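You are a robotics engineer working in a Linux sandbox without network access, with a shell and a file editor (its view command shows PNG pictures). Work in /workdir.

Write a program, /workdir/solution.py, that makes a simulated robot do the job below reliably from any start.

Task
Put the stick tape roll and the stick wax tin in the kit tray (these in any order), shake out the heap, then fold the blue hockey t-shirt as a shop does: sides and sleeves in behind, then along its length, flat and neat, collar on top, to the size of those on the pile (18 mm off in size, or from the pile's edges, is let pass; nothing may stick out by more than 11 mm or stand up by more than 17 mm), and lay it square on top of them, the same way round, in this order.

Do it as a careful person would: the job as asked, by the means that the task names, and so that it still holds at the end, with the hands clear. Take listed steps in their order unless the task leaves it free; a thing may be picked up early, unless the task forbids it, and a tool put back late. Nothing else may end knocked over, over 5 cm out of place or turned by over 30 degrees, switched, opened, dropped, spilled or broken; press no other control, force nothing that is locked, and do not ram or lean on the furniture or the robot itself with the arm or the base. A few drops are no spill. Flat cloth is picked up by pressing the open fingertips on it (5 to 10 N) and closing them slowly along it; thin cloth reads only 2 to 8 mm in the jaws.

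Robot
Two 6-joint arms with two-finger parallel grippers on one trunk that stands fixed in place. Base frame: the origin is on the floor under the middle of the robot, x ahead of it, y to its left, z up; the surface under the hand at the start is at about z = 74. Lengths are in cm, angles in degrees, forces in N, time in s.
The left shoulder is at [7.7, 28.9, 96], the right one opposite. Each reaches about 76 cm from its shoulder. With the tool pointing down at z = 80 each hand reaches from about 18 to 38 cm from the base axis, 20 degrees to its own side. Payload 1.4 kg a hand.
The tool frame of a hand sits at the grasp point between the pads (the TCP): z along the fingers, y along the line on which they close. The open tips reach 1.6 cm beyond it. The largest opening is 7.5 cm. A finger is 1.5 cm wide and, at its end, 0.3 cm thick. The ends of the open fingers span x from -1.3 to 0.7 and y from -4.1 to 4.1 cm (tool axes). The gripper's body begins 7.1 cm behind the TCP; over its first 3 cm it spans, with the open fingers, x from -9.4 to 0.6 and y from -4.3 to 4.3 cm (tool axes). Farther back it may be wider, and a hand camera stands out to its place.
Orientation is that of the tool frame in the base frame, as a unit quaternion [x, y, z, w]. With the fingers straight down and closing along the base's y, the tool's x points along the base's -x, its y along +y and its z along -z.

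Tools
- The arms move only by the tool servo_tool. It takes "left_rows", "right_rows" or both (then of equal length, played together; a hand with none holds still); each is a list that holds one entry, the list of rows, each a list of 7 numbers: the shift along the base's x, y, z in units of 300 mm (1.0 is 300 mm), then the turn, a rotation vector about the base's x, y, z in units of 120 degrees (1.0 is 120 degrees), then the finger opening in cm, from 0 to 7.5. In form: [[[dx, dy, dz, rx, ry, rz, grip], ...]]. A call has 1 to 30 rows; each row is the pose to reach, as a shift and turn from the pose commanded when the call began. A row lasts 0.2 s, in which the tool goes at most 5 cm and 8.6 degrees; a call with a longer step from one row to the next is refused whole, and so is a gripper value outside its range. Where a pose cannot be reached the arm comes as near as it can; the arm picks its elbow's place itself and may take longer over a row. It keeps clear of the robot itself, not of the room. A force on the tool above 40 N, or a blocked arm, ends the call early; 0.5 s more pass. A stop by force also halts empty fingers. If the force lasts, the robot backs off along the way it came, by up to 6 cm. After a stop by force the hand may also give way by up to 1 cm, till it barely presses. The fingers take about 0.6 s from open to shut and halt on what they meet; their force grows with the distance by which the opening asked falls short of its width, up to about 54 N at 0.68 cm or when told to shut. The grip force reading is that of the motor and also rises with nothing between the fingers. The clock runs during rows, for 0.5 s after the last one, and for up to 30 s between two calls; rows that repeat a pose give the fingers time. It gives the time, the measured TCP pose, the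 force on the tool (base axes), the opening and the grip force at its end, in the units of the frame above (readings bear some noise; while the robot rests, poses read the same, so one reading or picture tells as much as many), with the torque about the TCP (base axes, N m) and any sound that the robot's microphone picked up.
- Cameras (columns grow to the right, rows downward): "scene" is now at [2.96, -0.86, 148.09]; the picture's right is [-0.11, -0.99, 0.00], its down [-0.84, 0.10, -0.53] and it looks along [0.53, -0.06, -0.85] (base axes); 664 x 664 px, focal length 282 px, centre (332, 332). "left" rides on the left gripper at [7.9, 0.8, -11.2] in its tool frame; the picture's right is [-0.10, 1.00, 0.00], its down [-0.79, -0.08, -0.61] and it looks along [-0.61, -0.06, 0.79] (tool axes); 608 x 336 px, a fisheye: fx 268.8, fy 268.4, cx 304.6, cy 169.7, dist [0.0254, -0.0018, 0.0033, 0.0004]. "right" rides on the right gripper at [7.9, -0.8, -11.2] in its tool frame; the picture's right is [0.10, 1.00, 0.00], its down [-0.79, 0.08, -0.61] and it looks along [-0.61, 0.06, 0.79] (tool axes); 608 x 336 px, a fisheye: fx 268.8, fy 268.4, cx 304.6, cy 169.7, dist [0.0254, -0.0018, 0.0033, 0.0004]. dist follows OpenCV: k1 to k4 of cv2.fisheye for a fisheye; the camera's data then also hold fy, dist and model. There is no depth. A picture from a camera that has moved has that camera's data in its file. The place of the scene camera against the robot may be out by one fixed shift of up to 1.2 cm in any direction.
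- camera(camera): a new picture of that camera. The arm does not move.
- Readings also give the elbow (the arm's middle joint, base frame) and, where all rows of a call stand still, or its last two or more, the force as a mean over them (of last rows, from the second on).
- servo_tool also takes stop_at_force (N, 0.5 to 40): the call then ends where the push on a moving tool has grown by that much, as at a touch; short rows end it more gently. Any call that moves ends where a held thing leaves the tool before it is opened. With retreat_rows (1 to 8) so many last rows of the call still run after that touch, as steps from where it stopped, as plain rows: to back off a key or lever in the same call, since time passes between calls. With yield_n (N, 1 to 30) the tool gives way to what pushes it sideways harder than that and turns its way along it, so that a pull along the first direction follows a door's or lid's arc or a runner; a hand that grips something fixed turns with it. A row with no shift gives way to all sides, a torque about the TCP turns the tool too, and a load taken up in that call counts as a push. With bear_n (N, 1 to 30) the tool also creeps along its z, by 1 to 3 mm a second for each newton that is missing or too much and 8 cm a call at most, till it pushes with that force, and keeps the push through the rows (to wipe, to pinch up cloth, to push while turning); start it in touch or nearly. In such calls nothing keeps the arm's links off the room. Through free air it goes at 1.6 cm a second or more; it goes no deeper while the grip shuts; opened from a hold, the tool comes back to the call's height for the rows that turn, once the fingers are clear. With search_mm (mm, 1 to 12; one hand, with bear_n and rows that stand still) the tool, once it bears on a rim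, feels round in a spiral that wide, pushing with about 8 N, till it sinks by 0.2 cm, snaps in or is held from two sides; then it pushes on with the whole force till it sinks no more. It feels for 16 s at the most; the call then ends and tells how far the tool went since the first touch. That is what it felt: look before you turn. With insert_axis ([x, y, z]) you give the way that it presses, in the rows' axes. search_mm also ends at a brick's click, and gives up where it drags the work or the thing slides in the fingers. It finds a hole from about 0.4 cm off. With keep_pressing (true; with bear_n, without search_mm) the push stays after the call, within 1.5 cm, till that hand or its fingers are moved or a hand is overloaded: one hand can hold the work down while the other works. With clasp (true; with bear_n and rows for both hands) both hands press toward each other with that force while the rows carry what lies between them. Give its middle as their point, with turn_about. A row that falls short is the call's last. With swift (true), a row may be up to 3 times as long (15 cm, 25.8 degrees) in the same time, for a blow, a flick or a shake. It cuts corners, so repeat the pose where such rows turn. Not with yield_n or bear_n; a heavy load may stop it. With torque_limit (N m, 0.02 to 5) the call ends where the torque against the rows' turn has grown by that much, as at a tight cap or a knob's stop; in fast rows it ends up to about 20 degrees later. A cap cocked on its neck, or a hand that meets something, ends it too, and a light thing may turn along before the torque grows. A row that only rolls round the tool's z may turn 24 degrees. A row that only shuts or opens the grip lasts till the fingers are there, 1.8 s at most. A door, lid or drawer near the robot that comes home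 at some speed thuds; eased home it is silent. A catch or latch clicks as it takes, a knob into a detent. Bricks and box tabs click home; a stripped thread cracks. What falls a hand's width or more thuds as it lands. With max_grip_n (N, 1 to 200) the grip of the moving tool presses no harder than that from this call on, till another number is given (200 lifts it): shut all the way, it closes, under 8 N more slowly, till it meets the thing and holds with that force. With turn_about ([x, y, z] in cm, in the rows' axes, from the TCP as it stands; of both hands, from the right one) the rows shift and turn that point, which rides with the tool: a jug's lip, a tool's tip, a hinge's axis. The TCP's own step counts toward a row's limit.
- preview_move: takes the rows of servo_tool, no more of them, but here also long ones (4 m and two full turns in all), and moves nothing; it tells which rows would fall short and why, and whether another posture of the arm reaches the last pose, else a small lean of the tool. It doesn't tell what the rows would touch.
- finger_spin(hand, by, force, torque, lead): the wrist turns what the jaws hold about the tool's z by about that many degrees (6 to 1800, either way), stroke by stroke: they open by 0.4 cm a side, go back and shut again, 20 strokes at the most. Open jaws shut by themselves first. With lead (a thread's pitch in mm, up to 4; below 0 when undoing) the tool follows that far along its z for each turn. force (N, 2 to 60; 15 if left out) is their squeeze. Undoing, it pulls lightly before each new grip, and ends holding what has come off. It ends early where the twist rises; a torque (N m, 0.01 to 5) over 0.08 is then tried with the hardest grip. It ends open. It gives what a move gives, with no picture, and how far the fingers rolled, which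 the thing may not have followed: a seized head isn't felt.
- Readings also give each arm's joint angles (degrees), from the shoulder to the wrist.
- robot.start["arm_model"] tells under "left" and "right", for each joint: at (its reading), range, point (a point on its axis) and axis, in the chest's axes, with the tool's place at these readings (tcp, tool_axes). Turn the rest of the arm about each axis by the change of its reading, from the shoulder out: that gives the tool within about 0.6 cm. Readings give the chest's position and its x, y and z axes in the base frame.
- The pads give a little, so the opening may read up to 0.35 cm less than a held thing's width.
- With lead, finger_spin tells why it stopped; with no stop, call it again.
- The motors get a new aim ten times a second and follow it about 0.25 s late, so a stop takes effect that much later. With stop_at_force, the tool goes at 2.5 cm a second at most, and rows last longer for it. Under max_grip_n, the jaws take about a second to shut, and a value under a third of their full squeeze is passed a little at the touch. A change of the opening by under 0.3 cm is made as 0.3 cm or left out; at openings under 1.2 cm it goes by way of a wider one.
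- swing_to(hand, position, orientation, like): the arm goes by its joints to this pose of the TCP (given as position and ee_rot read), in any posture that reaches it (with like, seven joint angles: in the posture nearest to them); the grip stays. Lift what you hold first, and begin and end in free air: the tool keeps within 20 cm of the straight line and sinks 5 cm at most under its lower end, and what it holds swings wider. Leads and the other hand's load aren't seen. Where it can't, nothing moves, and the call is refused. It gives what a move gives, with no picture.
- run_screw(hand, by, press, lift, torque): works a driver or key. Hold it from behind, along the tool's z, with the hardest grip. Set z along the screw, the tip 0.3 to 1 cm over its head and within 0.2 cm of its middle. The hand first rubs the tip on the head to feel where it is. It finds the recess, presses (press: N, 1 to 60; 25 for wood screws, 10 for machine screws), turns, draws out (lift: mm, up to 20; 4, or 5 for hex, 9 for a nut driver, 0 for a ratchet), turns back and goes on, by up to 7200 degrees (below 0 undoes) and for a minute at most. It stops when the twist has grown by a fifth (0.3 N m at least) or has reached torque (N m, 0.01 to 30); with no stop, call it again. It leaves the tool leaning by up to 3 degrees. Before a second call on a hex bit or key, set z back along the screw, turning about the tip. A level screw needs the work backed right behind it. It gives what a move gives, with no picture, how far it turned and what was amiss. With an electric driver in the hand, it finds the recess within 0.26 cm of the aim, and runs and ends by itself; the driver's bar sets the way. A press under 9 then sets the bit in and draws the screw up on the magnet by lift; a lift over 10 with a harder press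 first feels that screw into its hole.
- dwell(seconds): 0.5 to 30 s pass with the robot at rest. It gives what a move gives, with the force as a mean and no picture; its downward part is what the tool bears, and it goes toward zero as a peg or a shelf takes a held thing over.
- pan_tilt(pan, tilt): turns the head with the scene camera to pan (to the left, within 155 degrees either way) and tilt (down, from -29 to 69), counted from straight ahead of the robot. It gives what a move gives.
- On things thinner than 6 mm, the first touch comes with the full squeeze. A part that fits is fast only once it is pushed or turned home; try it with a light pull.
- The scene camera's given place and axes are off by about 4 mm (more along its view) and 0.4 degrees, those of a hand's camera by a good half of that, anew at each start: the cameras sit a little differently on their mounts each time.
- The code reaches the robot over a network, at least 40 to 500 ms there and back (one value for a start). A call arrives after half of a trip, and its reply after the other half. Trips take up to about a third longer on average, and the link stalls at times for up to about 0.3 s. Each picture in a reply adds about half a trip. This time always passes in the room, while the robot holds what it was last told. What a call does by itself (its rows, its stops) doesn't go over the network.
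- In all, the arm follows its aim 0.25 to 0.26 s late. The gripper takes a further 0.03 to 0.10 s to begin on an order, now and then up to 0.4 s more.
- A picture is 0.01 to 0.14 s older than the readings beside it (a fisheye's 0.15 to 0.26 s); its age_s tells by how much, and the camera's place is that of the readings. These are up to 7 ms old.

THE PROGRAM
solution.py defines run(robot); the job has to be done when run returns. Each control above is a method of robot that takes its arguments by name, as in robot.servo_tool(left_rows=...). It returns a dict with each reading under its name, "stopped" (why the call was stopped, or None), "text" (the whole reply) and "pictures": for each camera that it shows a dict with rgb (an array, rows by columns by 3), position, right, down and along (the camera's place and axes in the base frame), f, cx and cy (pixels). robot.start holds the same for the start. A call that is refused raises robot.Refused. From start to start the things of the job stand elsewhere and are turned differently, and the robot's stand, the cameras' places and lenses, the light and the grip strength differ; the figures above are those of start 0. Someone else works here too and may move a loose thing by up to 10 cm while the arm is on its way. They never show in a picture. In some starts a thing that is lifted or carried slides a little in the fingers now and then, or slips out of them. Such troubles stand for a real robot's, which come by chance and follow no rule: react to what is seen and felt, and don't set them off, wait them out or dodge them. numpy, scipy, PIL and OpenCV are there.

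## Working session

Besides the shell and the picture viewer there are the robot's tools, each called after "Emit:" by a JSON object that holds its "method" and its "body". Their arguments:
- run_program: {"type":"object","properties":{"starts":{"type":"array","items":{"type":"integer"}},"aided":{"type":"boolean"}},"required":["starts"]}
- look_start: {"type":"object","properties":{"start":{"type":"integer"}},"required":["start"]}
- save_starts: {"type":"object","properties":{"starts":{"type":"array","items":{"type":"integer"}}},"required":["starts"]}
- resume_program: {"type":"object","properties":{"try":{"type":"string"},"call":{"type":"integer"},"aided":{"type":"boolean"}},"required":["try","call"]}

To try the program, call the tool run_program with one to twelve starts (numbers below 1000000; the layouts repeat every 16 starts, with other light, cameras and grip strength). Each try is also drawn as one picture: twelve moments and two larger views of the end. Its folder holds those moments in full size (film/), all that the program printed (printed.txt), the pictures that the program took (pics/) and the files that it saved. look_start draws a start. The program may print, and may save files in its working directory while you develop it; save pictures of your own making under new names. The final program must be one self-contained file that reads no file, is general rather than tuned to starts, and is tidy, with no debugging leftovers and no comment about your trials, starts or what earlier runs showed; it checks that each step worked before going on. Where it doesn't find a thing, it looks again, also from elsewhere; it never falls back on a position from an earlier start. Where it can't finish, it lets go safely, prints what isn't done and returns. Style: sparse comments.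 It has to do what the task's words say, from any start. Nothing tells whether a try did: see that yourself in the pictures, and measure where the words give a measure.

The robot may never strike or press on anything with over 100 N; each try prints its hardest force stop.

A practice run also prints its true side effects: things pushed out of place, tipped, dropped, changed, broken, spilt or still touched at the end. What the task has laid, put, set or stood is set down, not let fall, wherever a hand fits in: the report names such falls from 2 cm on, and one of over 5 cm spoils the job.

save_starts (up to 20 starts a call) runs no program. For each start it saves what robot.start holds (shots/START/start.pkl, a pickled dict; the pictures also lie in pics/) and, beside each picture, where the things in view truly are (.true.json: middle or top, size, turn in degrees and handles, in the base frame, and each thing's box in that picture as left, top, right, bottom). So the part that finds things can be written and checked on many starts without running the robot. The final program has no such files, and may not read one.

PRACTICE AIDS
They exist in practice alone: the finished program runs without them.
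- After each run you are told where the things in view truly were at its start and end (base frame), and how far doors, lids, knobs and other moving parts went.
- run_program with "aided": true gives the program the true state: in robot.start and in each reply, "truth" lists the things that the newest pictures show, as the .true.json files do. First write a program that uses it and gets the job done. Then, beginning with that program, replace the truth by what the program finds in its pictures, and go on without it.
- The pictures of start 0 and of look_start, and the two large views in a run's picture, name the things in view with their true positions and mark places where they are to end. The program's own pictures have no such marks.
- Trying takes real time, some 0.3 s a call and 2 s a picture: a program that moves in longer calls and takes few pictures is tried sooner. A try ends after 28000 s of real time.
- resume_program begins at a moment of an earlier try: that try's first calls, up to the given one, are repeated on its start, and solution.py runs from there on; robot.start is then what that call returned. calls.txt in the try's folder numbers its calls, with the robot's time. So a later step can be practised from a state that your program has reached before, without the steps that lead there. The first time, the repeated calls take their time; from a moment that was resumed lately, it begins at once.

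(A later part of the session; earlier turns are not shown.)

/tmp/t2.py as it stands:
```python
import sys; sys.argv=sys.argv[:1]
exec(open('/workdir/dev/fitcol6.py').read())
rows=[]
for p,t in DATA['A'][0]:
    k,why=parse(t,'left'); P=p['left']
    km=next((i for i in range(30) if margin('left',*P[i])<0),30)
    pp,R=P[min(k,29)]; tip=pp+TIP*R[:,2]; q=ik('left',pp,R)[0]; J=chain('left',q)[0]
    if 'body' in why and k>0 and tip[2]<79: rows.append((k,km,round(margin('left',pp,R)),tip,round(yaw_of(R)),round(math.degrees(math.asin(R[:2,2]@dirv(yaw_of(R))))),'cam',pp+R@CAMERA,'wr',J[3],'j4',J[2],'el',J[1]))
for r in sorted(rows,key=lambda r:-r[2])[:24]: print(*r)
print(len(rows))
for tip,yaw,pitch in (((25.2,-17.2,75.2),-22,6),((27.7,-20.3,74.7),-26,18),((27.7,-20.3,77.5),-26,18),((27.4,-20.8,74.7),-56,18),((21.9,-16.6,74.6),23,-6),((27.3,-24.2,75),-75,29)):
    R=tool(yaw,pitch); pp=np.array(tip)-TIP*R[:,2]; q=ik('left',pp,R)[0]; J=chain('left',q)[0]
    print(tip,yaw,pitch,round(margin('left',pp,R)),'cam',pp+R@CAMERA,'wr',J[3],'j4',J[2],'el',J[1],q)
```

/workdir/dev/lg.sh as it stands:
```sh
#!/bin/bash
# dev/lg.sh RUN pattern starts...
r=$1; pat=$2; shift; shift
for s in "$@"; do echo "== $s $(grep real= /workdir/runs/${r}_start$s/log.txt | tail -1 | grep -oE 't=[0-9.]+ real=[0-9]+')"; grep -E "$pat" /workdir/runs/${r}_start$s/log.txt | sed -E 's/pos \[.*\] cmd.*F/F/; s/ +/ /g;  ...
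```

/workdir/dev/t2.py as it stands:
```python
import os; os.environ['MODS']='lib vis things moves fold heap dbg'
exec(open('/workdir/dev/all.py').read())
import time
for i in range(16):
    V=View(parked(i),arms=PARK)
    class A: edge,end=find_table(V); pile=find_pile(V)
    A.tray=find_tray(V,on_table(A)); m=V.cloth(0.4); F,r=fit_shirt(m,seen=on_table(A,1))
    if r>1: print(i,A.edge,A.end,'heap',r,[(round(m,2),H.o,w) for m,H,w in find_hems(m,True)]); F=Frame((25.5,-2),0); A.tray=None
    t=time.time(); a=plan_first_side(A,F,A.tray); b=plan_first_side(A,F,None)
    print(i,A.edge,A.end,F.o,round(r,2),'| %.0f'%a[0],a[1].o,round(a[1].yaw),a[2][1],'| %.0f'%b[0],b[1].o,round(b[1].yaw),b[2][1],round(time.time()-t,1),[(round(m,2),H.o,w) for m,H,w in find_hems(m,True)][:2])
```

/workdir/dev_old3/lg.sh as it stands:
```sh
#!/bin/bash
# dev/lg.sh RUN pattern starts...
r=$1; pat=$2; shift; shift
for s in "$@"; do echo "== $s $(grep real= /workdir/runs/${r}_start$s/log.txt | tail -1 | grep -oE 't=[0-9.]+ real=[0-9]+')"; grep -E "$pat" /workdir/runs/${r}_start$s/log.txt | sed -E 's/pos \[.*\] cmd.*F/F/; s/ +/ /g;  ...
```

View /workdir/v/a.png

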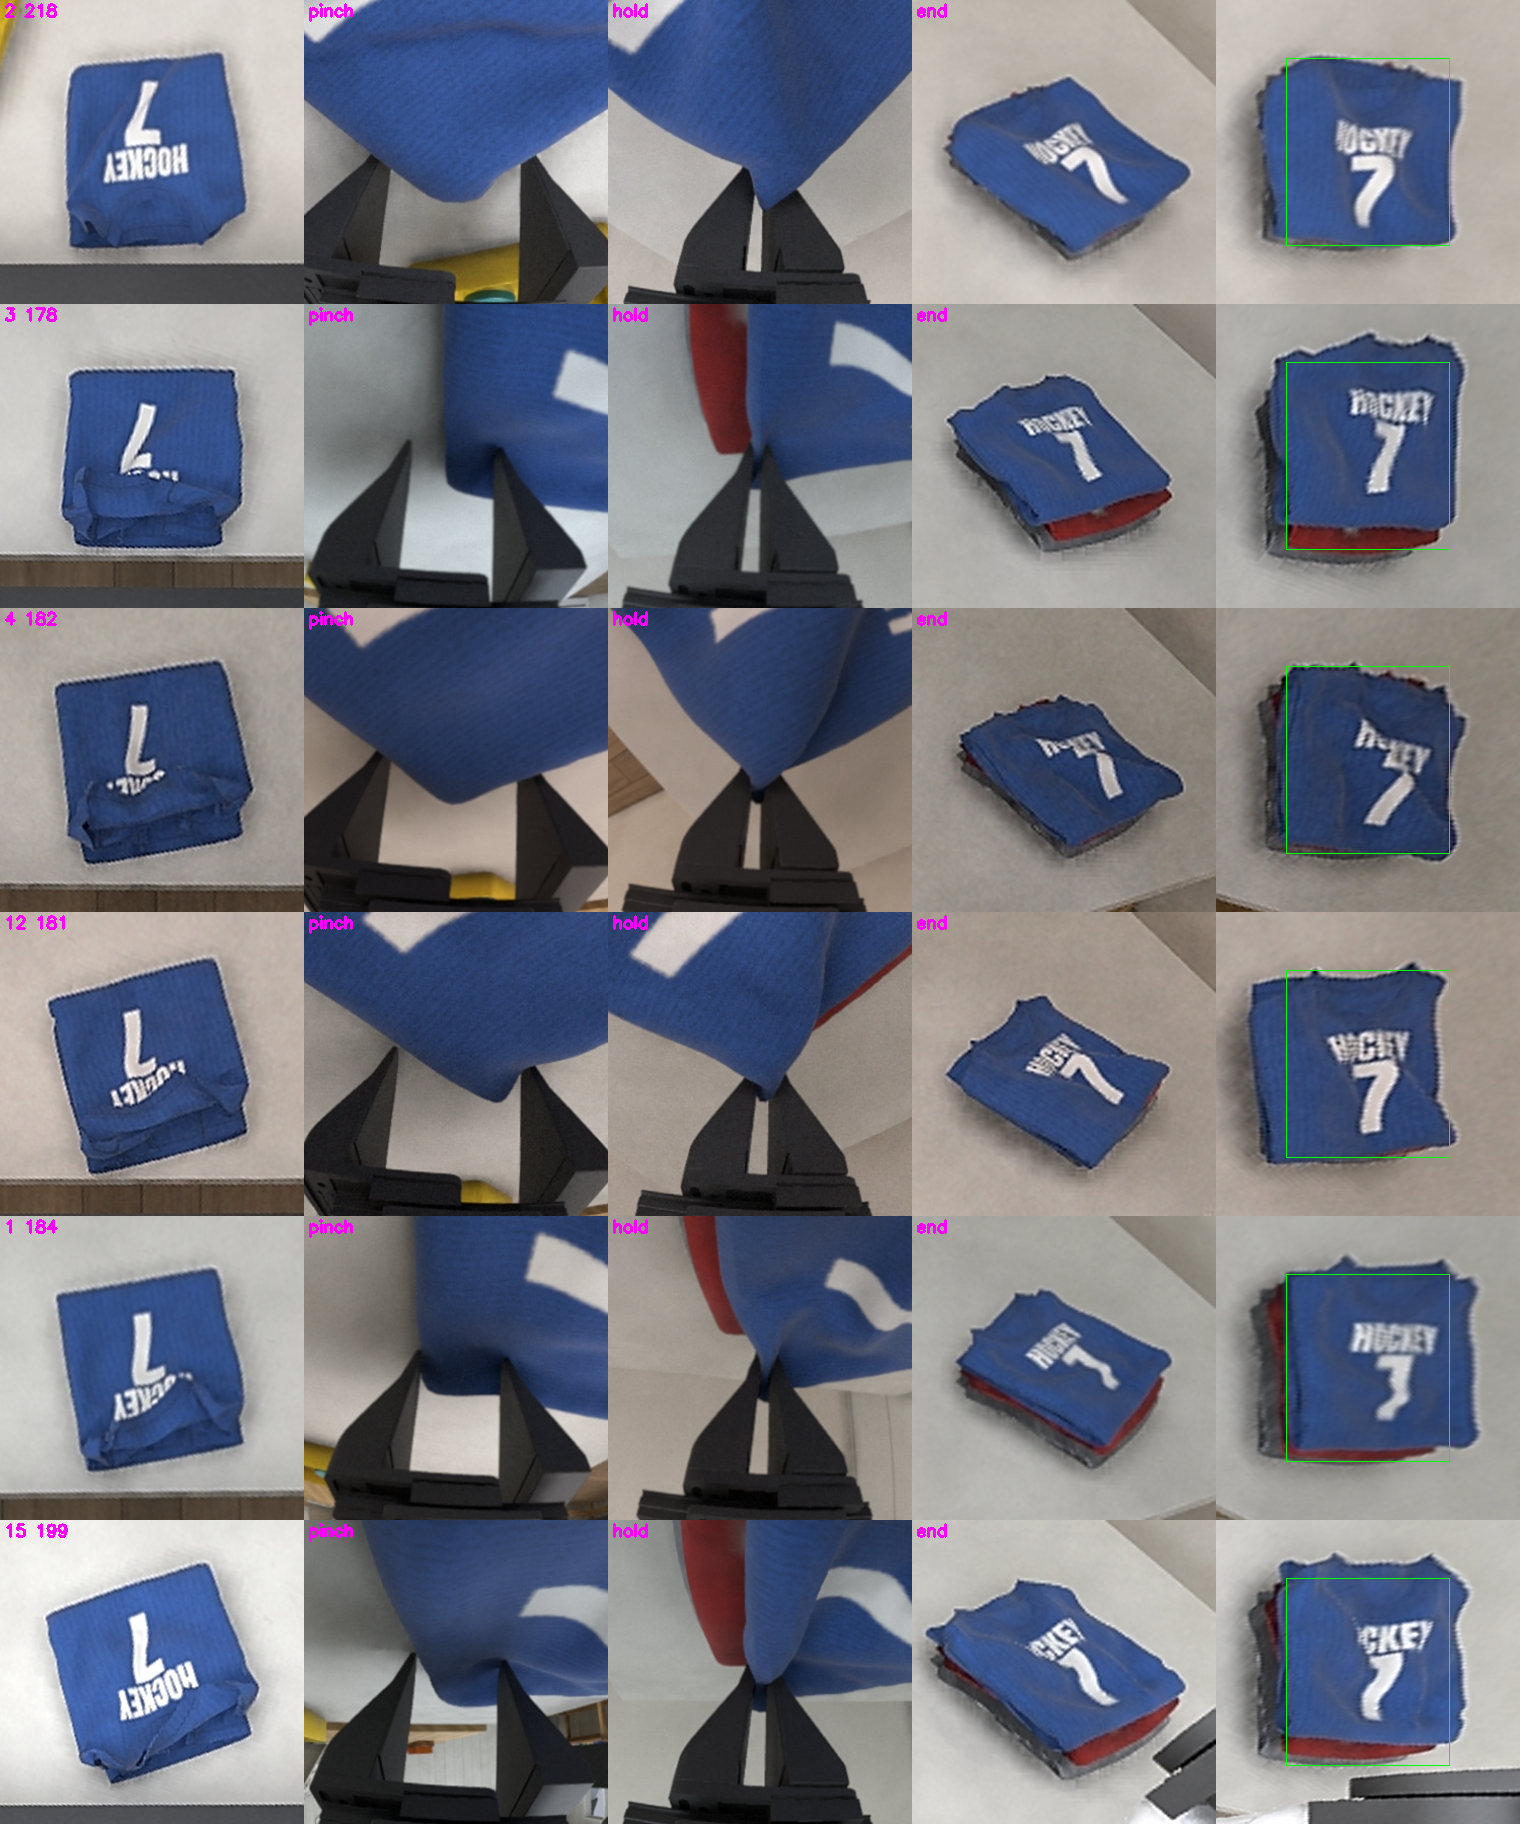

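```bash
cd /workdir; W=190 dev/lg.sh 022 'PTS (look|packet|end|down|held)|END' 1 3 15 | grep -v '^$' | cut -c1-170; cat dev/util.py; cat dev/sub.py; cat dev/v2.py
```

```text
== 1 t=354.9 real=3045
 PTS look t=70 hR(26.3,-47.3,74.2) hL(26.5,-10.8,74.3) sL(65.2,-1.9,74.3) sR(64.9,-56.7,74.3) nk(74.8,-29.4,74.2) top 74.7
 PTS look t=104 hR(26.3,-47.3,74.2) hL(26.5,-10.8,74.3) sL(65.2,-1.9,74.3) sR(64.9,-56.7,74.3) nk(74.8,-29.4,74.2) top 74.7
 PTS held t=147 hR(21.5,-19.5,73.3) hL(24.6,4.3,75.8) sL(58.0,-5.1,77.3) sR(60.2,-27.8,74.2) nk(68.9,0.0,74.2) top 77.4
 PTS look t=154 hR(21.5,-19.5,73.3) hL(24.0,4.0,76.1) sL(58.2,-5.8,76.9) sR(60.2,-27.8,74.2) nk(68.9,0.0,74.2) top 77.1
 PTS held t=192 hR(21.6,-11.4,76.4) hL(23.4,3.2,76.1) sL(58.4,-2.8,76.4) sR(60.6,-0.7,77.5) nk(68.3,-1.7,74.2) top 77.9
 PTS look t=200 hR(21.0,-9.5,75.6) hL(23.4,3.2,76.1) sL(58.4,-3.6,76.4) sR(59.3,2.9,76.2) nk(68.3,-1.7,74.2) top 77.3
 PTS look t=215 hR(19.3,-10.1,65.5) hL(18.9,-2.1,65.4) sL(49.7,-2.5,76.5) sR(49.9,4.0,76.2) nk(59.6,0.5,74.2) top 77.3
 PTS down t=247 hR(28.4,-9.8,75.1) hL(27.6,-4.2,75.4) sL(34.4,-9.0,75.1) sR(34.8,-2.8,74.8) nk(34.5,-3.9,76.5) top 78.4
 PTS look t=255 hR(28.4,-9.8,75.1) hL(27.7,-4.3,75.3) sL(34.4,-9.0,75.2) sR(34.8,-2.8,74.9) nk(32.0,-3.6,76.9) top 80.8
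 PTS packet t=258 hR(28.4,-9.8,75.1) hL(27.7,-4.3,75.3) sL(34.4,-9.0,75.2) sR(34.8,-2.8,74.9) nk(32.0,-3.6,76.9) top 80.8
 PTS end t=312 hR(54.3,-65.0,79.0) hL(56.9,-70.0,79.1) sL(48.7,-67.7,79.4) sR(50.1,-73.4,79.0) nk(57.8,-69.5,79.2) top 81.6
END [ 1.1 -0.8] 0.12 0.98
== 3 t=268.1 real=2265
 PTS look t=51 hR(28.0,-40.1,74.2) hL(28.7,-3.6,74.3) sL(67.5,4.9,74.3) sR(66.5,-50.0,74.3) nk(76.7,-22.7,74.2) top 74.7
 PTS look t=73 hR(28.0,-40.1,74.2) hL(28.7,-3.6,74.3) sL(67.5,4.9,74.3) sR(66.5,-50.0,74.3) nk(76.7,-22.7,74.2) top 74.7
 PTS held t=108 hR(21.7,-16.7,73.7) hL(25.2,7.5,76.2) sL(61.4,-5.1,77.2) sR(60.3,-27.2,74.2) nk(69.8,0.0,74.2) top 77.9
 PTS look t=113 hR(21.7,-16.7,73.7) hL(25.1,6.8,75.6) sL(61.5,-5.5,77.0) sR(60.3,-27.2,74.2) nk(69.8,0.0,74.2) top 77.5
 PTS held t=138 hR(23.5,-3.4,75.3) hL(24.5,6.1,75.6) sL(60.5,-3.9,77.7) sR(58.5,-7.5,77.1) nk(69.5,-1.0,74.2) top 78.5
 PTS look t=149 hR(24.0,-0.3,74.9) hL(24.5,6.1,75.6) sL(60.6,-2.4,77.4) sR(59.8,-1.0,79.8) nk(69.5,-1.0,74.2) top 79.8
 PTS look t=163 hR(20.2,0.4,65.2) hL(20.8,6.8,65.6) sL(50.1,-1.7,77.4) sR(49.4,-0.2,79.8) nk(59.3,-0.5,74.2) top 79.8
 PTS down t=202 hR(25.4,-4.0,74.9) hL(25.5,3.3,74.7) sL(32.7,-5.2,75.4) sR(34.3,-4.0,74.6) nk(32.5,-0.1,77.8) top 79.0
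 PTS look t=209 hR(25.4,-4.0,75.0) hL(25.4,3.3,74.7) sL(32.7,-5.1,75.5) sR(34.3,-4.0,74.6) nk(31.9,0.3,77.1) top 80.2
 PTS packet t=211 hR(25.4,-4.0,75.0) hL(25.4,3.3,74.7) sL(32.7,-5.1,75.5) sR(34.3,-4.0,74.6) nk(31.9,0.3,77.1) top 80.2
 PTS end t=248 hR(61.5,-63.2,78.8) hL(61.3,-70.7,79.0) sL(54.1,-62.6,79.6) sR(52.5,-64.1,78.7) nk(63.8,-68.3,79.1) top 82.3
END [2. 0.4] -4.13 0.95
== 15 t=351.6 real=3308
 PTS look t=70 hR(19.0,-50.8,74.2) hL(20.3,-14.4,74.3) sL(59.3,-6.6,74.3) sR(57.3,-61.4,74.3) nk(68.0,-34.4,74.2) top 74.7
 PTS look t=97 hR(19.0,-50.8,74.2) hL(20.3,-14.4,74.3) sL(59.3,-6.6,74.3) sR(57.3,-61.4,74.3) nk(68.0,-34.4,74.2) top 74.7
 PTS held t=170 hR(24.1,-17.2,74.2) hL(25.3,6.3,75.0) sL(55.5,10.8,76.2) sR(62.1,-22.9,74.2) nk(67.1,5.8,74.2) top 77.9
 PTS look t=178 hR(24.1,-17.2,74.2) hL(24.8,4.5,76.3) sL(55.4,10.6,76.3) sR(62.1,-22.9,74.2) nk(67.1,5.8,74.2) top 78.4
 PTS held t=209 hR(24.7,-7.3,76.5) hL(25.3,3.5,76.3) sL(55.8,15.7,76.2) sR(62.4,6.4,76.0) nk(67.9,11.9,74.2) top 77.5
 PTS look t=217 hR(26.7,-4.3,75.7) hL(26.4,3.3,76.4) sL(56.3,18.1,75.5) sR(62.5,9.5,76.8) nk(68.6,14.3,74.2) top 77.8
 PTS look t=232 hR(14.8,-8.3,68.2) hL(14.6,-2.6,66.4) sL(41.4,12.7,75.6) sR(46.8,4.0,76.9) nk(53.8,8.6,74.2) top 77.3
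 PTS down t=268 hR(26.2,-2.7,75.6) hL(25.3,2.0,76.4) sL(31.7,12.4,74.6) sR(38.3,-1.9,76.3) nk(30.7,2.2,79.0) top 79.9
 PTS look t=276 hR(26.2,-2.6,75.3) hL(24.9,1.7,75.5) sL(31.7,12.3,74.5) sR(38.3,-1.9,76.3) nk(27.0,1.3,78.1) top 79.4
 PTS packet t=278 hR(26.2,-2.6,75.3) hL(24.9,1.7,75.5) sL(31.7,12.3,74.5) sR(38.3,-1.9,76.3) nk(27.0,1.3,78.1) top 79.4
 PTS end t=328 hR(48.7,-76.6,79.0) hL(49.5,-80.4,79.7) sL(41.2,-89.6,78.5) sR(36.9,-74.7,79.8) nk(50.3,-80.0,80.0) top 82.3
END [ 2.4 -0.3] -4.25 0.82
import json, glob, sys, numpy as np, cv2
from PIL import Image
def load(path):
    d=json.load(open(path.replace('.png','.json')))
    d={k:(np.array(v) if isinstance(v,list) else v) for k,v in d.items()}
    d['rgb']=np.array(Image.open(path).convert('RGB'))
    return d
def sheet(ims, cols, path, labels=None, scale=1):
    h=max(i.shape[0] for i in ims); w=max(i.shape[1] for i in ims)
    rows=(len(ims)+cols-1)//cols
    W=np.zeros((rows*h,cols*w,3),np.uint8)
    for k,i in enumerate(ims):
        i=np.ascontiguousarray(i).copy()
        if i.ndim==2: i=np.dstack([i]*3)
        if labels: cv2.putText(i,str(labels[k]),(4,16),0,0.55,(255,0,255),2)
        W[k//cols*h:k//cols*h+i.shape[0],k%cols*w:k%cols*w+i.shape[1]]=i
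    if scale!=1: W=cv2.resize(W,None,fx=scale,fy=scale,interpolation=cv2.INTER_AREA if scale<1 else cv2.INTER_CUBIC)
    Image.fromarray(W).save(path)
def sub(p,a,b,n=1):
    p='/workdir/dev/'+p
    s=open(p).read(); assert s.count(a)>=1,(p,a); open(p,'w').write(s.replace(a,b) if n==0 else s.replace(a,b,n))
"""python3 dev/v2.py cols files..."""
import sys; sys.path.insert(0,'/workdir/dev')
from util import *
import os
fs=[g for f in sys.argv[2:] for g in sorted(glob.glob(f if f.endswith('png') else 'runs/'+f.split(':')[0]+'/pics/'+f.split(':')[1]+'*.png'))]
k=float(os.environ.get('K',0.8))
sheet([cv2.resize(load(f)['rgb'][:270,50:560],None,fx=k,fy=k,interpolation=cv2.INTER_AREA if k<1 else cv2.INTER_CUBIC) for f in fs],int(sys.argv[1]),'/workdir/v/b.png',[f.split('start')[1].split('/')[0]+' '+f.split('/')[-1][:-4] for f in fs])
```

```bash
cd /workdir; timeout 500 python3 dev/t2.py | cut -c1-120
```

```text
0 29.0 54.5 heap 6.256119728088379 []
0 29.0 54.5 [25.5 -2. ] 6.26 | 31 [25.5 -2. ] 0 left | 31 [25.5 -2. ] 0 left 0.7 []
1 24.0 50.5 [ 27.1 -28.6] 0.24 | 44 [29.1 -3.2] -15 right | 19 [22.6 -0.2] 0 right 0.8 [(0.06, array([ 27.3, -28.7]), np
2 19.25 60.0 [ 22.6 -17.7] 0.23 | 21 [23.6 -3.2] 1 right | 18 [22.6 -1.5] 2 left 0.6 [(0.1, array([ 22.6, -17.8]), np.fl
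3 23.75 54.0 [ 28.5 -22.8] 0.21 | 42 [25.5 -1. ] -11 right | 30 [22.5  0.5] -1 right 0.9 [(0.15, array([ 28.5, -22.8]), 
4 23.5 60.0 [ 25.9 -17. ] 0.27 | 34 [23.9  4. ] -11 left | 18 [22.4  1. ] -2 left 0.8 [(0.06, array([ 26.1, -17.2]), np.
5 29.25 45.75 heap 5.713078498840332 []
5 29.25 45.75 [25.5 -2. ] 5.71 | 33 [25.5 -2. ] 0 left | 33 [25.5 -2. ] 0 left 0.7 []
6 28.25 50.75 heap 5.68213415145874 []
6 28.25 50.75 [25.5 -2. ] 5.68 | 25 [25.5 -2. ] 0 left | 25 [25.5 -2. ] 0 left 0.6 []
7 24.5 60.0 [ 26.8 -11.5] 0.21 | 18 [22.8  0.2] 0 left | 18 [22.8  0.2] 0 left 0.7 [(0.06, array([ 26.8, -11.5]), np.flo
8 28.0 56.25 heap 5.87982177734375 []
8 28.0 56.25 [25.5 -2. ] 5.88 | 23 [25.5 -2. ] 0 left | 23 [25.5 -2. ] 0 left 0.7 []
9 23.5 60.0 [ 25.9 -15. ] 0.2 | 18 [22.4  1. ] -2 left | 18 [22.4  1. ] -2 left 0.8 [(0.06, array([ 25.9, -15. ]), np.fl
10 23.25 50.25 heap 7.417816162109375 []
10 23.25 50.25 [25.5 -2. ] 7.42 | 15 [25.5 -2. ] 0 left | 15 [25.5 -2. ] 0 left 0.7 []
11 23.5 54.5 [ 25.3 -21.3] 0.24 | 23 [24.8 -1.8] -4 right | 19 [22.3  0. ] -1 left 0.7 [(0.1, array([ 25.4, -21.2]), np.
12 23.0 59.75 [ 25.9 -16.7] 0.2 | 70 [26.9 -5.5] -6 right | 17 [22.4  1.5] -2 left 0.8 [(0.09, array([ 25.9, -16.6]), np
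13 27.75 55.0 heap 5.640511512756348 []
13 27.75 55.0 [25.5 -2. ] 5.64 | 21 [25.5 -2. ] 0 left | 21 [25.5 -2. ] 0 left 0.7 []
14 28.25 45.75 heap 6.086540222167969 []
14 28.25 45.75 [25.5 -2. ] 6.09 | 25 [25.5 -2. ] 0 left | 25 [25.5 -2. ] 0 left 0.6 []
15 19.0 45.25 [ 18.9 -32.1] 0.26 | 42 [20.4  7.8] 4 left | 29 [20.9  1. ] 4 left 0.6 [(0.12, array([ 19.1, -32.2]), np.f
```

```bash
cd /workdir; for s in 1 3 4 12 15 2; do echo == $s; grep -E '^(slid|shut|closed)' runs/022_start$s/log.txt | grep -E 'slid|shut' | sed -E 's/real=[0-9]+ //; s/cmd \[[^]]*\]//; s/ +/ /g' | cut -c1-100; grep -E 'OBLONG' runs/022_start$s/log.txt | tail -1; done; grep -E 'sights|HEM' runs/022_start{1,3,4}/log.txt | cut -c1-150
```

```text
== 1
slid t=99.1 left tip [56.1 41.2 75.2] F [-4.1, -1.4, 0.0] w 0.26 gf 58.9 
shut t=119.0 left tip [ 28.2 -15.1 74.8] F [0.6, -0.5, 7.0] w 0.26 gf 59.6 
shut t=135.4 right tip [58.9 -5.4 74.1] F [-1.5, -1.0, 8.4] w 0.24 gf 59.1 
shut t=171.1 left tip [ 23.8 -19.7 74.9] F [-1.5, 3.6, 4.9] w 0.2 gf 59.1 
shut t=187.0 right tip [ 53.8 -23.9 74.1] F [1.8, 0.5, 7.9] w 0.27 gf 50.8 
slid t=209.6 right tip [24.3 -3. 74.9] F [2.0, -0.2, 2.0] w 6.94 gf 0.0 
shut t=225.7 left tip [57.5 7. 75. ] F [-4.7, 1.0, 7.1] w 0.32 gf 55.9 
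shut t=236.3 right tip [57.9 -8. 74.2] F [-2.9, -0.9, 7.0] w 0.31 gf 59.4 
shut t=281.7 right tip [44.9 4.3 74.8] F [-2.9, -3.5, 6.6] w 0.7 gf 12.5 
slid t=354.9 left tip [54.6 13.3 76.3] F [-3.2, 0.9, 3.3] w 0.26 gf 59.0 
OBLONG [49.4 -2.6] 189.53 22.31 print 48.56 
== 3
slid t=68.0 left tip [59. 30.4 76. ] F [-5.1, -0.2, -0.3] w 0.25 gf 56.9 
shut t=85.1 left tip [30.3 -6.3 74.4] F [2.5, -0.3, 8.4] w 0.17 gf 56.9 
shut t=99.8 right tip [62.8 1.7 74.4] F [-5.1, -2.6, 6.3] w 0.23 gf 57.2 
shut t=123.8 left tip [ 24.3 -15.7 74.6] F [-2.4, 5.0, 7.0] w 0.23 gf 56.7 
shut t=133.5 right tip [ 54.3 -23.6 74.1] F [-1.4, 0.2, 6.4] w 0.23 gf 57.4 
slid t=157.8 left tip [25.5 0.3 74.8] F [3.1, -1.1, 2.9] w 7.03 gf 0.0 
shut t=181.0 left tip [57.7 5.9 74.3] F [-1.0, 0.3, 8.5] w 0.46 gf 7.2 
shut t=193.4 right tip [ 56.3 -11.1 74.4] F [-1.1, 0.6, 7.9] w 0.36 gf 42.2 
shut t=228.6 right tip [45.5 5. 74.9] F [1.9, 1.0, 6.5] w 0.63 gf 11.9 
slid t=268.1 left tip [50.8 15. 75.7] F [3.8, -0.3, 3.8] w 0.25 gf 56.9 
OBLONG [46.  -4.1] 176.51 22.08 print 25.88 
== 4
slid t=87.4 left tip [56.5 29. 75.7] F [-3.4, -1.0, 2.7] w 0.26 gf 53.3 
shut t=105.7 right tip [28.6 -1.7 74.4] F [-0.4, -0.4, 8.3] w 0.22 gf 53.2 
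shut t=119.2 left tip [60.2 3.8 74.6] F [-4.4, 1.0, 5.8] w 0.24 gf 53.1 
shut t=153.5 left tip [ 25.1 -16.4 74.4] F [2.3, -1.9, 8.5] w 0.2 gf 52.7 
shut t=164.9 right tip [ 56.1 -22.6 74.3] F [-2.5, 0.7, 7.3] w 0.26 gf 52.8 
slid t=188.5 right tip [25.5 -0.5 74.8] F [3.0, 1.0, 3.8] w 7.0 gf 0.1 
shut t=204.4 left tip [59.5 10.5 74.3] F [-5.8, 2.5, 7.7] w 0.29 gf 52.9 
shut t=223.2 right tip [59.8 -7.2 74.8] F [-5.5, -1.9, 7.8] w 0.37 gf 11.6 
shut t=273.1 right tip [45. 8.2 74.6] F [-3.9, -3.3, 6.8] w 0.77 gf 5.9 
slid t=322.8 left tip [47.5 13.3 76.2] F [4.2, 0.5, 7.7] w 0.24 gf 53.0 
OBLONG [49.  -0.6] 187.16 22.48 print 32.12 
== 12
slid t=79.3 left tip [57.5 28.8 75.6] F [-5.0, 0.6, 0.6] w 0.27 gf 51.6 
shut t=101.6 right tip [28.9 1.2 74.3] F [-1.6, -2.7, 7.5] w 0.23 gf 46.8 
shut t=118.4 left tip [60.9 5.2 74.8] F [-4.6, 1.0, 8.2] w 0.34 gf 13.2 
shut t=153.3 left tip [ 24.3 -17.4 74.8] F [-1.4, 2.9, 4.1] w 1.56 gf 4.0 
shut t=165.8 right tip [ 57.3 -22.5 74.3] F [-3.8, 0.1, 6.4] w 0.27 gf 51.5 
slid t=188.6 left tip [25.4 -3.8 74.9] F [2.0, -1.1, 3.1] w 7.03 gf 0.1 
shut t=203.6 left tip [55.6 10.6 74.6] F [1.9, -2.6, 8.4] w 0.23 gf 40.8 
shut t=217.4 right tip [56.2 -5.3 75. ] F [-5.2, -1.7, 6.2] w 0.27 gf 51.9 
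shut t=259.1 right tip [44.2 7.8 74.8] F [1.3, 1.7, 6.5] w 0.76 gf 9.3 
slid t=304.0 left tip [43.2 18.4 75.3] F [2.6, -1.3, -0.6] w 0.27 gf 52.1 
OBLONG [47.5 -2.3] 191.97 22.8 print 42.31 
== 15
slid t=91.5 left tip [57.5 29.4 75.8] F [-1.5, -0.9, 0.3] w 0.25 gf 56.8 
shut t=118.7 right tip [ 21.5 -14.9 73.9] F [1.9, 0.1, 10.2] w 0.35 gf 7.7 
shut t=139.8 left tip [ 52.1 -10.2 74.6] F [-2.7, 1.9, 7.2] w 0.0 gf 41.5 
shut t=156.9 left tip [ 53. -11.2 74.6] F [-1.4, -2.4, 11.5] w 0.39 gf 9.6 
shut t=190.1 left tip [ 25.7 -15.5 74.6] F [2.8, -2.6, 7.6] w 0.23 gf 55.0 
shut t=201.4 right tip [ 56.4 -18.6 74.6] F [3.6, 1.6, 7.2] w 0.28 gf 56.9 
slid t=227.0 left tip [23.6 -1. 74.8] F [2.8, -0.3, 1.5] w 7.02 gf 0.1 
shut t=242.3 left tip [48.4 16.8 74.3] F [-1.0, 0.0, 7.1] w 0.28 gf 47.3 
shut t=256.8 right tip [53.3 -0.6 75.4] F [1.6, 1.3, 8.3] w 0.3 gf 41.2 
shut t=301.7 right tip [40.9 15. 75.9] F [-1.7, -2.6, 8.8] w 0.83 gf 13.9 
slid t=351.6 left tip [39.3 17.1 75.6] F [3.3, 1.4, 5.3] w 0.25 gf 56.3 
OBLONG [45.3  6.1] 195.66 22.8 print 58.44 
== 2
shut t=79.4 left tip [25.4 -4.2 74.6] F [2.4, 0.0, 8.2] w 0.15 gf 52.9 
shut t=95.7 right tip [55.5 7. 75.1] F [-4.6, -4.2, 6.8] w 0.3 gf 20.0 
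shut t=125.8 left tip [ 28. -22.1 75.7] F [0.0, -1.1, 8.3] w 0.0 gf 33.0 
shut t=137.2 left tip [ 28. -22. 75.7] F [-1.1, 1.0, 12.6] w 0.0 gf 41.3 
shut t=148.6 left tip [ 28.1 -22.5 75.6] F [0.6, 1.6, 9.0] w 0.0 gf 40.9 
shut t=165.8 left tip [ 29.6 -23.6 75.6] F [-2.4, 5.4, 11.0] w 0.35 gf 13.2 
shut t=180.7 right tip [ 54.7 -28. 74.1] F [0.1, -0.6, 7.7] w 0.28 gf 47.6 
slid t=207.0 right tip [22.8 -6.8 74.6] F [3.3, 0.6, 4.4] w 7.03 gf 0.1 
shut t=233.3 left tip [56.8 2.7 75.2] F [-5.3, 3.5, 7.8] w 0.2 gf 23.2 
shut t=249.2 right tip [ 58. -14.7 74.6] F [2.5, 0.0, 9.6] w 0.25 gf 36.7 
shut t=287.4 right tip [40.8 4.7 74.3] F [0.4, 0.4, 6.8] w 0.7 gf 7.1 
OBLONG [43.5 -5. ] 182.84 22.83 print 61.94 
runs/022_start1/log.txt:HEM draw 16 [27.4 -2.9] 6.56 span 7.57 363.06
runs/022_start1/log.txt:HEM [31.7 -5.3] 10.63
runs/022_start1/log.txt:  sights left 9.3 2.2 [9.8 7.6]
runs/022_start1/log.txt:  sights right 9.0 2.0 [ 9.3 -7.9]
runs/022_start1/log.txt:  sights left 5.3 2.5 [5.2 7.5]
runs/022_start1/log.txt:  sights right 5.05 2.6 [ 5.5 -7.7]
runs/022_start3/log.txt:HEM draw 14 [24.5 -0.5] -4.8 span 8.0 349.56
runs/022_start3/log.txt:HEM [28.3 -2.9] -2.83
runs/022_start3/log.txt:  sights left 8.4 0.4 [9.3 8.4]
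runs/022_start3/log.txt:  sights right 7.85 1.0 [ 9.3 -8.3]
runs/022_start3/log.txt:  sights left 4.3 1.1 [5.8 7.9]
runs/022_start3/log.txt:  sights right 5.25 1.0 [ 6.6 -8.4]
runs/022_start4/log.txt:HEM draw 14 [26.5  0.1] 4.46 span 8.62 370.62
runs/022_start4/log.txt:HEM [30.7 -2.9] 9.19
runs/022_start4/log.txt:  sights left 7.9 1.6 [9.4 8.7]
runs/022_start4/log.txt:  sights right 8.4 0.9 [ 9.4 -9.2]
runs/022_start4/log.txt:  sights left 5.35 1.3 [6.5 9. ]
runs/022_start4/log.txt:  sights right 5.1 2.0 [ 6.  -8.5]
```

```bash
cd /workdir; for s in 1 3 4 12 15 2; do echo == $s; grep -E -A3 '^OBLONG' runs/022_start$s/log.txt | grep -E 'OBLONG|\]\] \[\[' | tail -4 | sed -E 's/.*\]\] \[\[/   /' | cut -c1-100; grep -E 'flap' runs/022_start$s/log.txt | sed -E 's/ tip.*//' | cut -c1-90; done
```

```text
== 1
OBLONG [26.2 -2.8] 6.56 33.73 print 0.0 
   20.  19.7 19.4 19.2 19.3 19.3 19.4 19.4 19.4]]
OBLONG [49.4 -2.6] 189.53 22.31 print 48.56 
   20.3 20.3 20.5 20.8 21.  21.1 21.  20.4 19.8]]
  flap left held 2.92 14.92 aim 8.5 flap 4.2 wide 0.72 hem 4.65
  flap right held 34.29 21.97 aim 8.7 flap 10.9 wide 0.87 hem 4.65
  flap left held 2.92 14.92 aim 8.5 flap 4.4 wide 0.52 hem 3.8
  flap right held 34.29 21.97 aim 8.7 flap 11.9 wide -0.13 hem 3.8
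  flap left held 3.24 15.54 aim 10.4 flap 4.75 wide -1.11 hem 3.45
  flap right held 34.46 21.54 aim 10.45 flap 9.0 wide 0.59 hem 3.45
  flap left held 3.24 15.54 aim 10.4 flap 3.1 wide 0.54 hem 3.7
  flap right held 34.46 21.54 aim 10.45 flap 9.3 wide 0.29 hem 3.7
== 3
OBLONG [26.3 -0.6] -4.8 32.81 print 0.0 
   19.1 19.1 19.4 19.6 19.4 20.1 20.1 20.4 20.8]]
OBLONG [46.  -4.1] 176.51 22.08 print 25.88 
   20.8 20.6 21.1 21.8 22.1 22.1 22.1 21.  18.8]]
  flap left held 2.67 14.38 aim 8.5 flap 4.65 wide -0.27 hem 3.45
  flap right held 34.73 21.59 aim 8.7 flap 9.25 wide 2.14 hem 3.45
  flap left held 2.67 14.38 aim 8.5 flap 4.1 wide 0.28 hem 2.7
  flap right held 34.73 21.59 aim 8.7 flap 11.3 wide 0.09 hem 2.7
  flap left held 3.04 15.74 aim 9.7 flap 3.1 wide 1.44 hem 3.25
  flap right held 34.31 21.63 aim 11.4 flap 7.7 wide 1.03 hem 3.25
  flap left held 3.04 15.74 aim 9.7 flap 4.45 wide 0.09 hem 2.95
  flap right held 34.31 21.63 aim 11.4 flap 9.65 wide -0.92 hem 2.95
== 4
OBLONG [25.5 -0.3] 4.46 35.68 print 0.12 
   20.3 20.1 19.6 19.8 19.4 19.6 20.4 21.1 21.1]]
OBLONG [49.  -0.6] 187.16 22.48 print 32.12 
   21.2 21.4 21.9 22.  22.5 22.7 22.9 21.8 20.1]]
  flap right held 2.7 15.66 aim 8.5 flap 5.7 wide -0.04 hem 2.9
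  flap left held 34.23 21.84 aim 8.7 flap 12.6 wide -0.96 hem 2.9
  flap right held 2.7 15.66 aim 8.5 flap 5.65 wide 0.01 hem 3.2
  flap left held 34.23 21.84 aim 8.7 flap 10.7 wide 0.94 hem 3.2
  flap left held 3.5 15.78 aim 10.0 flap 5.6 wide -1.32 hem 2.5
  flap right held 34.35 21.58 aim 11.05 flap 8.4 wide 0.63 hem 2.5
  flap left held 3.5 15.78 aim 10.0 flap 3.0 wide 1.28 hem 3.6
  flap right held 34.35 21.58 aim 11.05 flap 9.0 wide 0.03 hem 3.6
== 12
OBLONG [26.8 -2.3] 9.14 30.76 print 0.0 
   19.8 19.8 19.7 19.5 19.6 20.  20.1 20.4 20.5]]
OBLONG [47.5 -2.3] 191.97 22.8 print 42.31 
   21.2 21.5 21.8 22.1 22.  22.  21.8 20.5 20.4]]
  flap right held 2.96 15.44 aim 8.5 flap 5.25 wide 0.19 hem 3.0
  flap left held 34.2 21.6 aim 8.7 flap 10.3 wide 1.1 hem 3.0
  flap right held 2.96 15.44 aim 8.5 flap 3.95 wide 1.49 hem 3.2
  flap left held 34.2 21.6 aim 8.7 flap 11.7 wide -0.3 hem 3.2
  flap left held 2.29 15.7 aim 10.6 flap 4.7 wide -1.1 hem 2.8
  flap right held 34.66 21.31 aim 10.9 flap 7.2 wide 1.71 hem 2.8
  flap left held 2.29 15.7 aim 10.6 flap 3.8 wide -0.2 hem 1.95
  flap right held 34.66 21.31 aim 10.9 flap 7.75 wide 1.16 hem 1.95
== 15
OBLONG [23.9 -0.2] 16.68 30.0 print 0.0 
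   19.1 19.3 19.4 18.7 19.3 20.3 21.2 21.7 22.6]]
OBLONG [45.3  6.1] 195.66 22.8 print 58.44 
   21.6 21.9 22.  22.5 22.7 22.8 23.4 22.5 20.6]]
  flap right held 2.83 15.48 aim 8.5 flap 5.5 wide -0.02 hem 3.0
  flap left held 32.72 19.32 aim 8.7 flap 9.3 wide -0.18 hem 3.0
  flap right held 2.83 15.48 aim 8.5 flap 5.2 wide 0.28 hem 3.5
  flap left held 32.72 19.32 aim 8.7 flap 8.8 wide 0.32 hem 3.5
  flap left held 2.01 15.59 aim 10.3 flap 4.4 wide -0.61 hem 1.45
  flap right held 34.47 21.39 aim 9.25 flap 8.9 wide 1.74 hem 1.45
  flap left held 2.01 15.59 aim 10.3 flap 4.05 wide -0.26 hem 1.4
  flap right held 34.47 21.39 aim 9.25 flap 9.3 wide 1.34 hem 1.4
== 2
OBLONG [21.5 -5.8] 1.1 37.44 print 0.0 
   16.8 16.5 17.  18.  18.  19.  19.8 20.5 21. ]]
OBLONG [43.5 -5. ] 182.84 22.83 print 61.94 
   19.1 19.8 20.3 21.  21.3 21.8 21.6 21.8 20.1]]
  flap left held 3.18 14.82 aim 8.5 flap 5.4 wide -0.58 hem 4.2
  flap right held 33.79 21.2 aim 8.7 flap 9.3 wide 1.7 hem 4.2
  flap left held 3.18 14.82 aim 8.5 flap 4.4 wide 0.42 hem 2.85
  flap right held 33.79 21.2 aim 8.7 flap 11.1 wide -0.1 hem 2.85
  flap left held 7.49 14.03 aim 9.2 flap 4.85 wide -1.52 hem 8.7
  flap right held 34.15 21.26 aim 9.7 flap 9.9 wide 0.16 hem 8.7
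  flap left held 7.49 14.03 aim 9.2 flap 3.85 wide -0.52 hem 7.85
  flap right held 34.15 21.26 aim 9.7 flap 9.9 wide 0.16 hem 7.85
```

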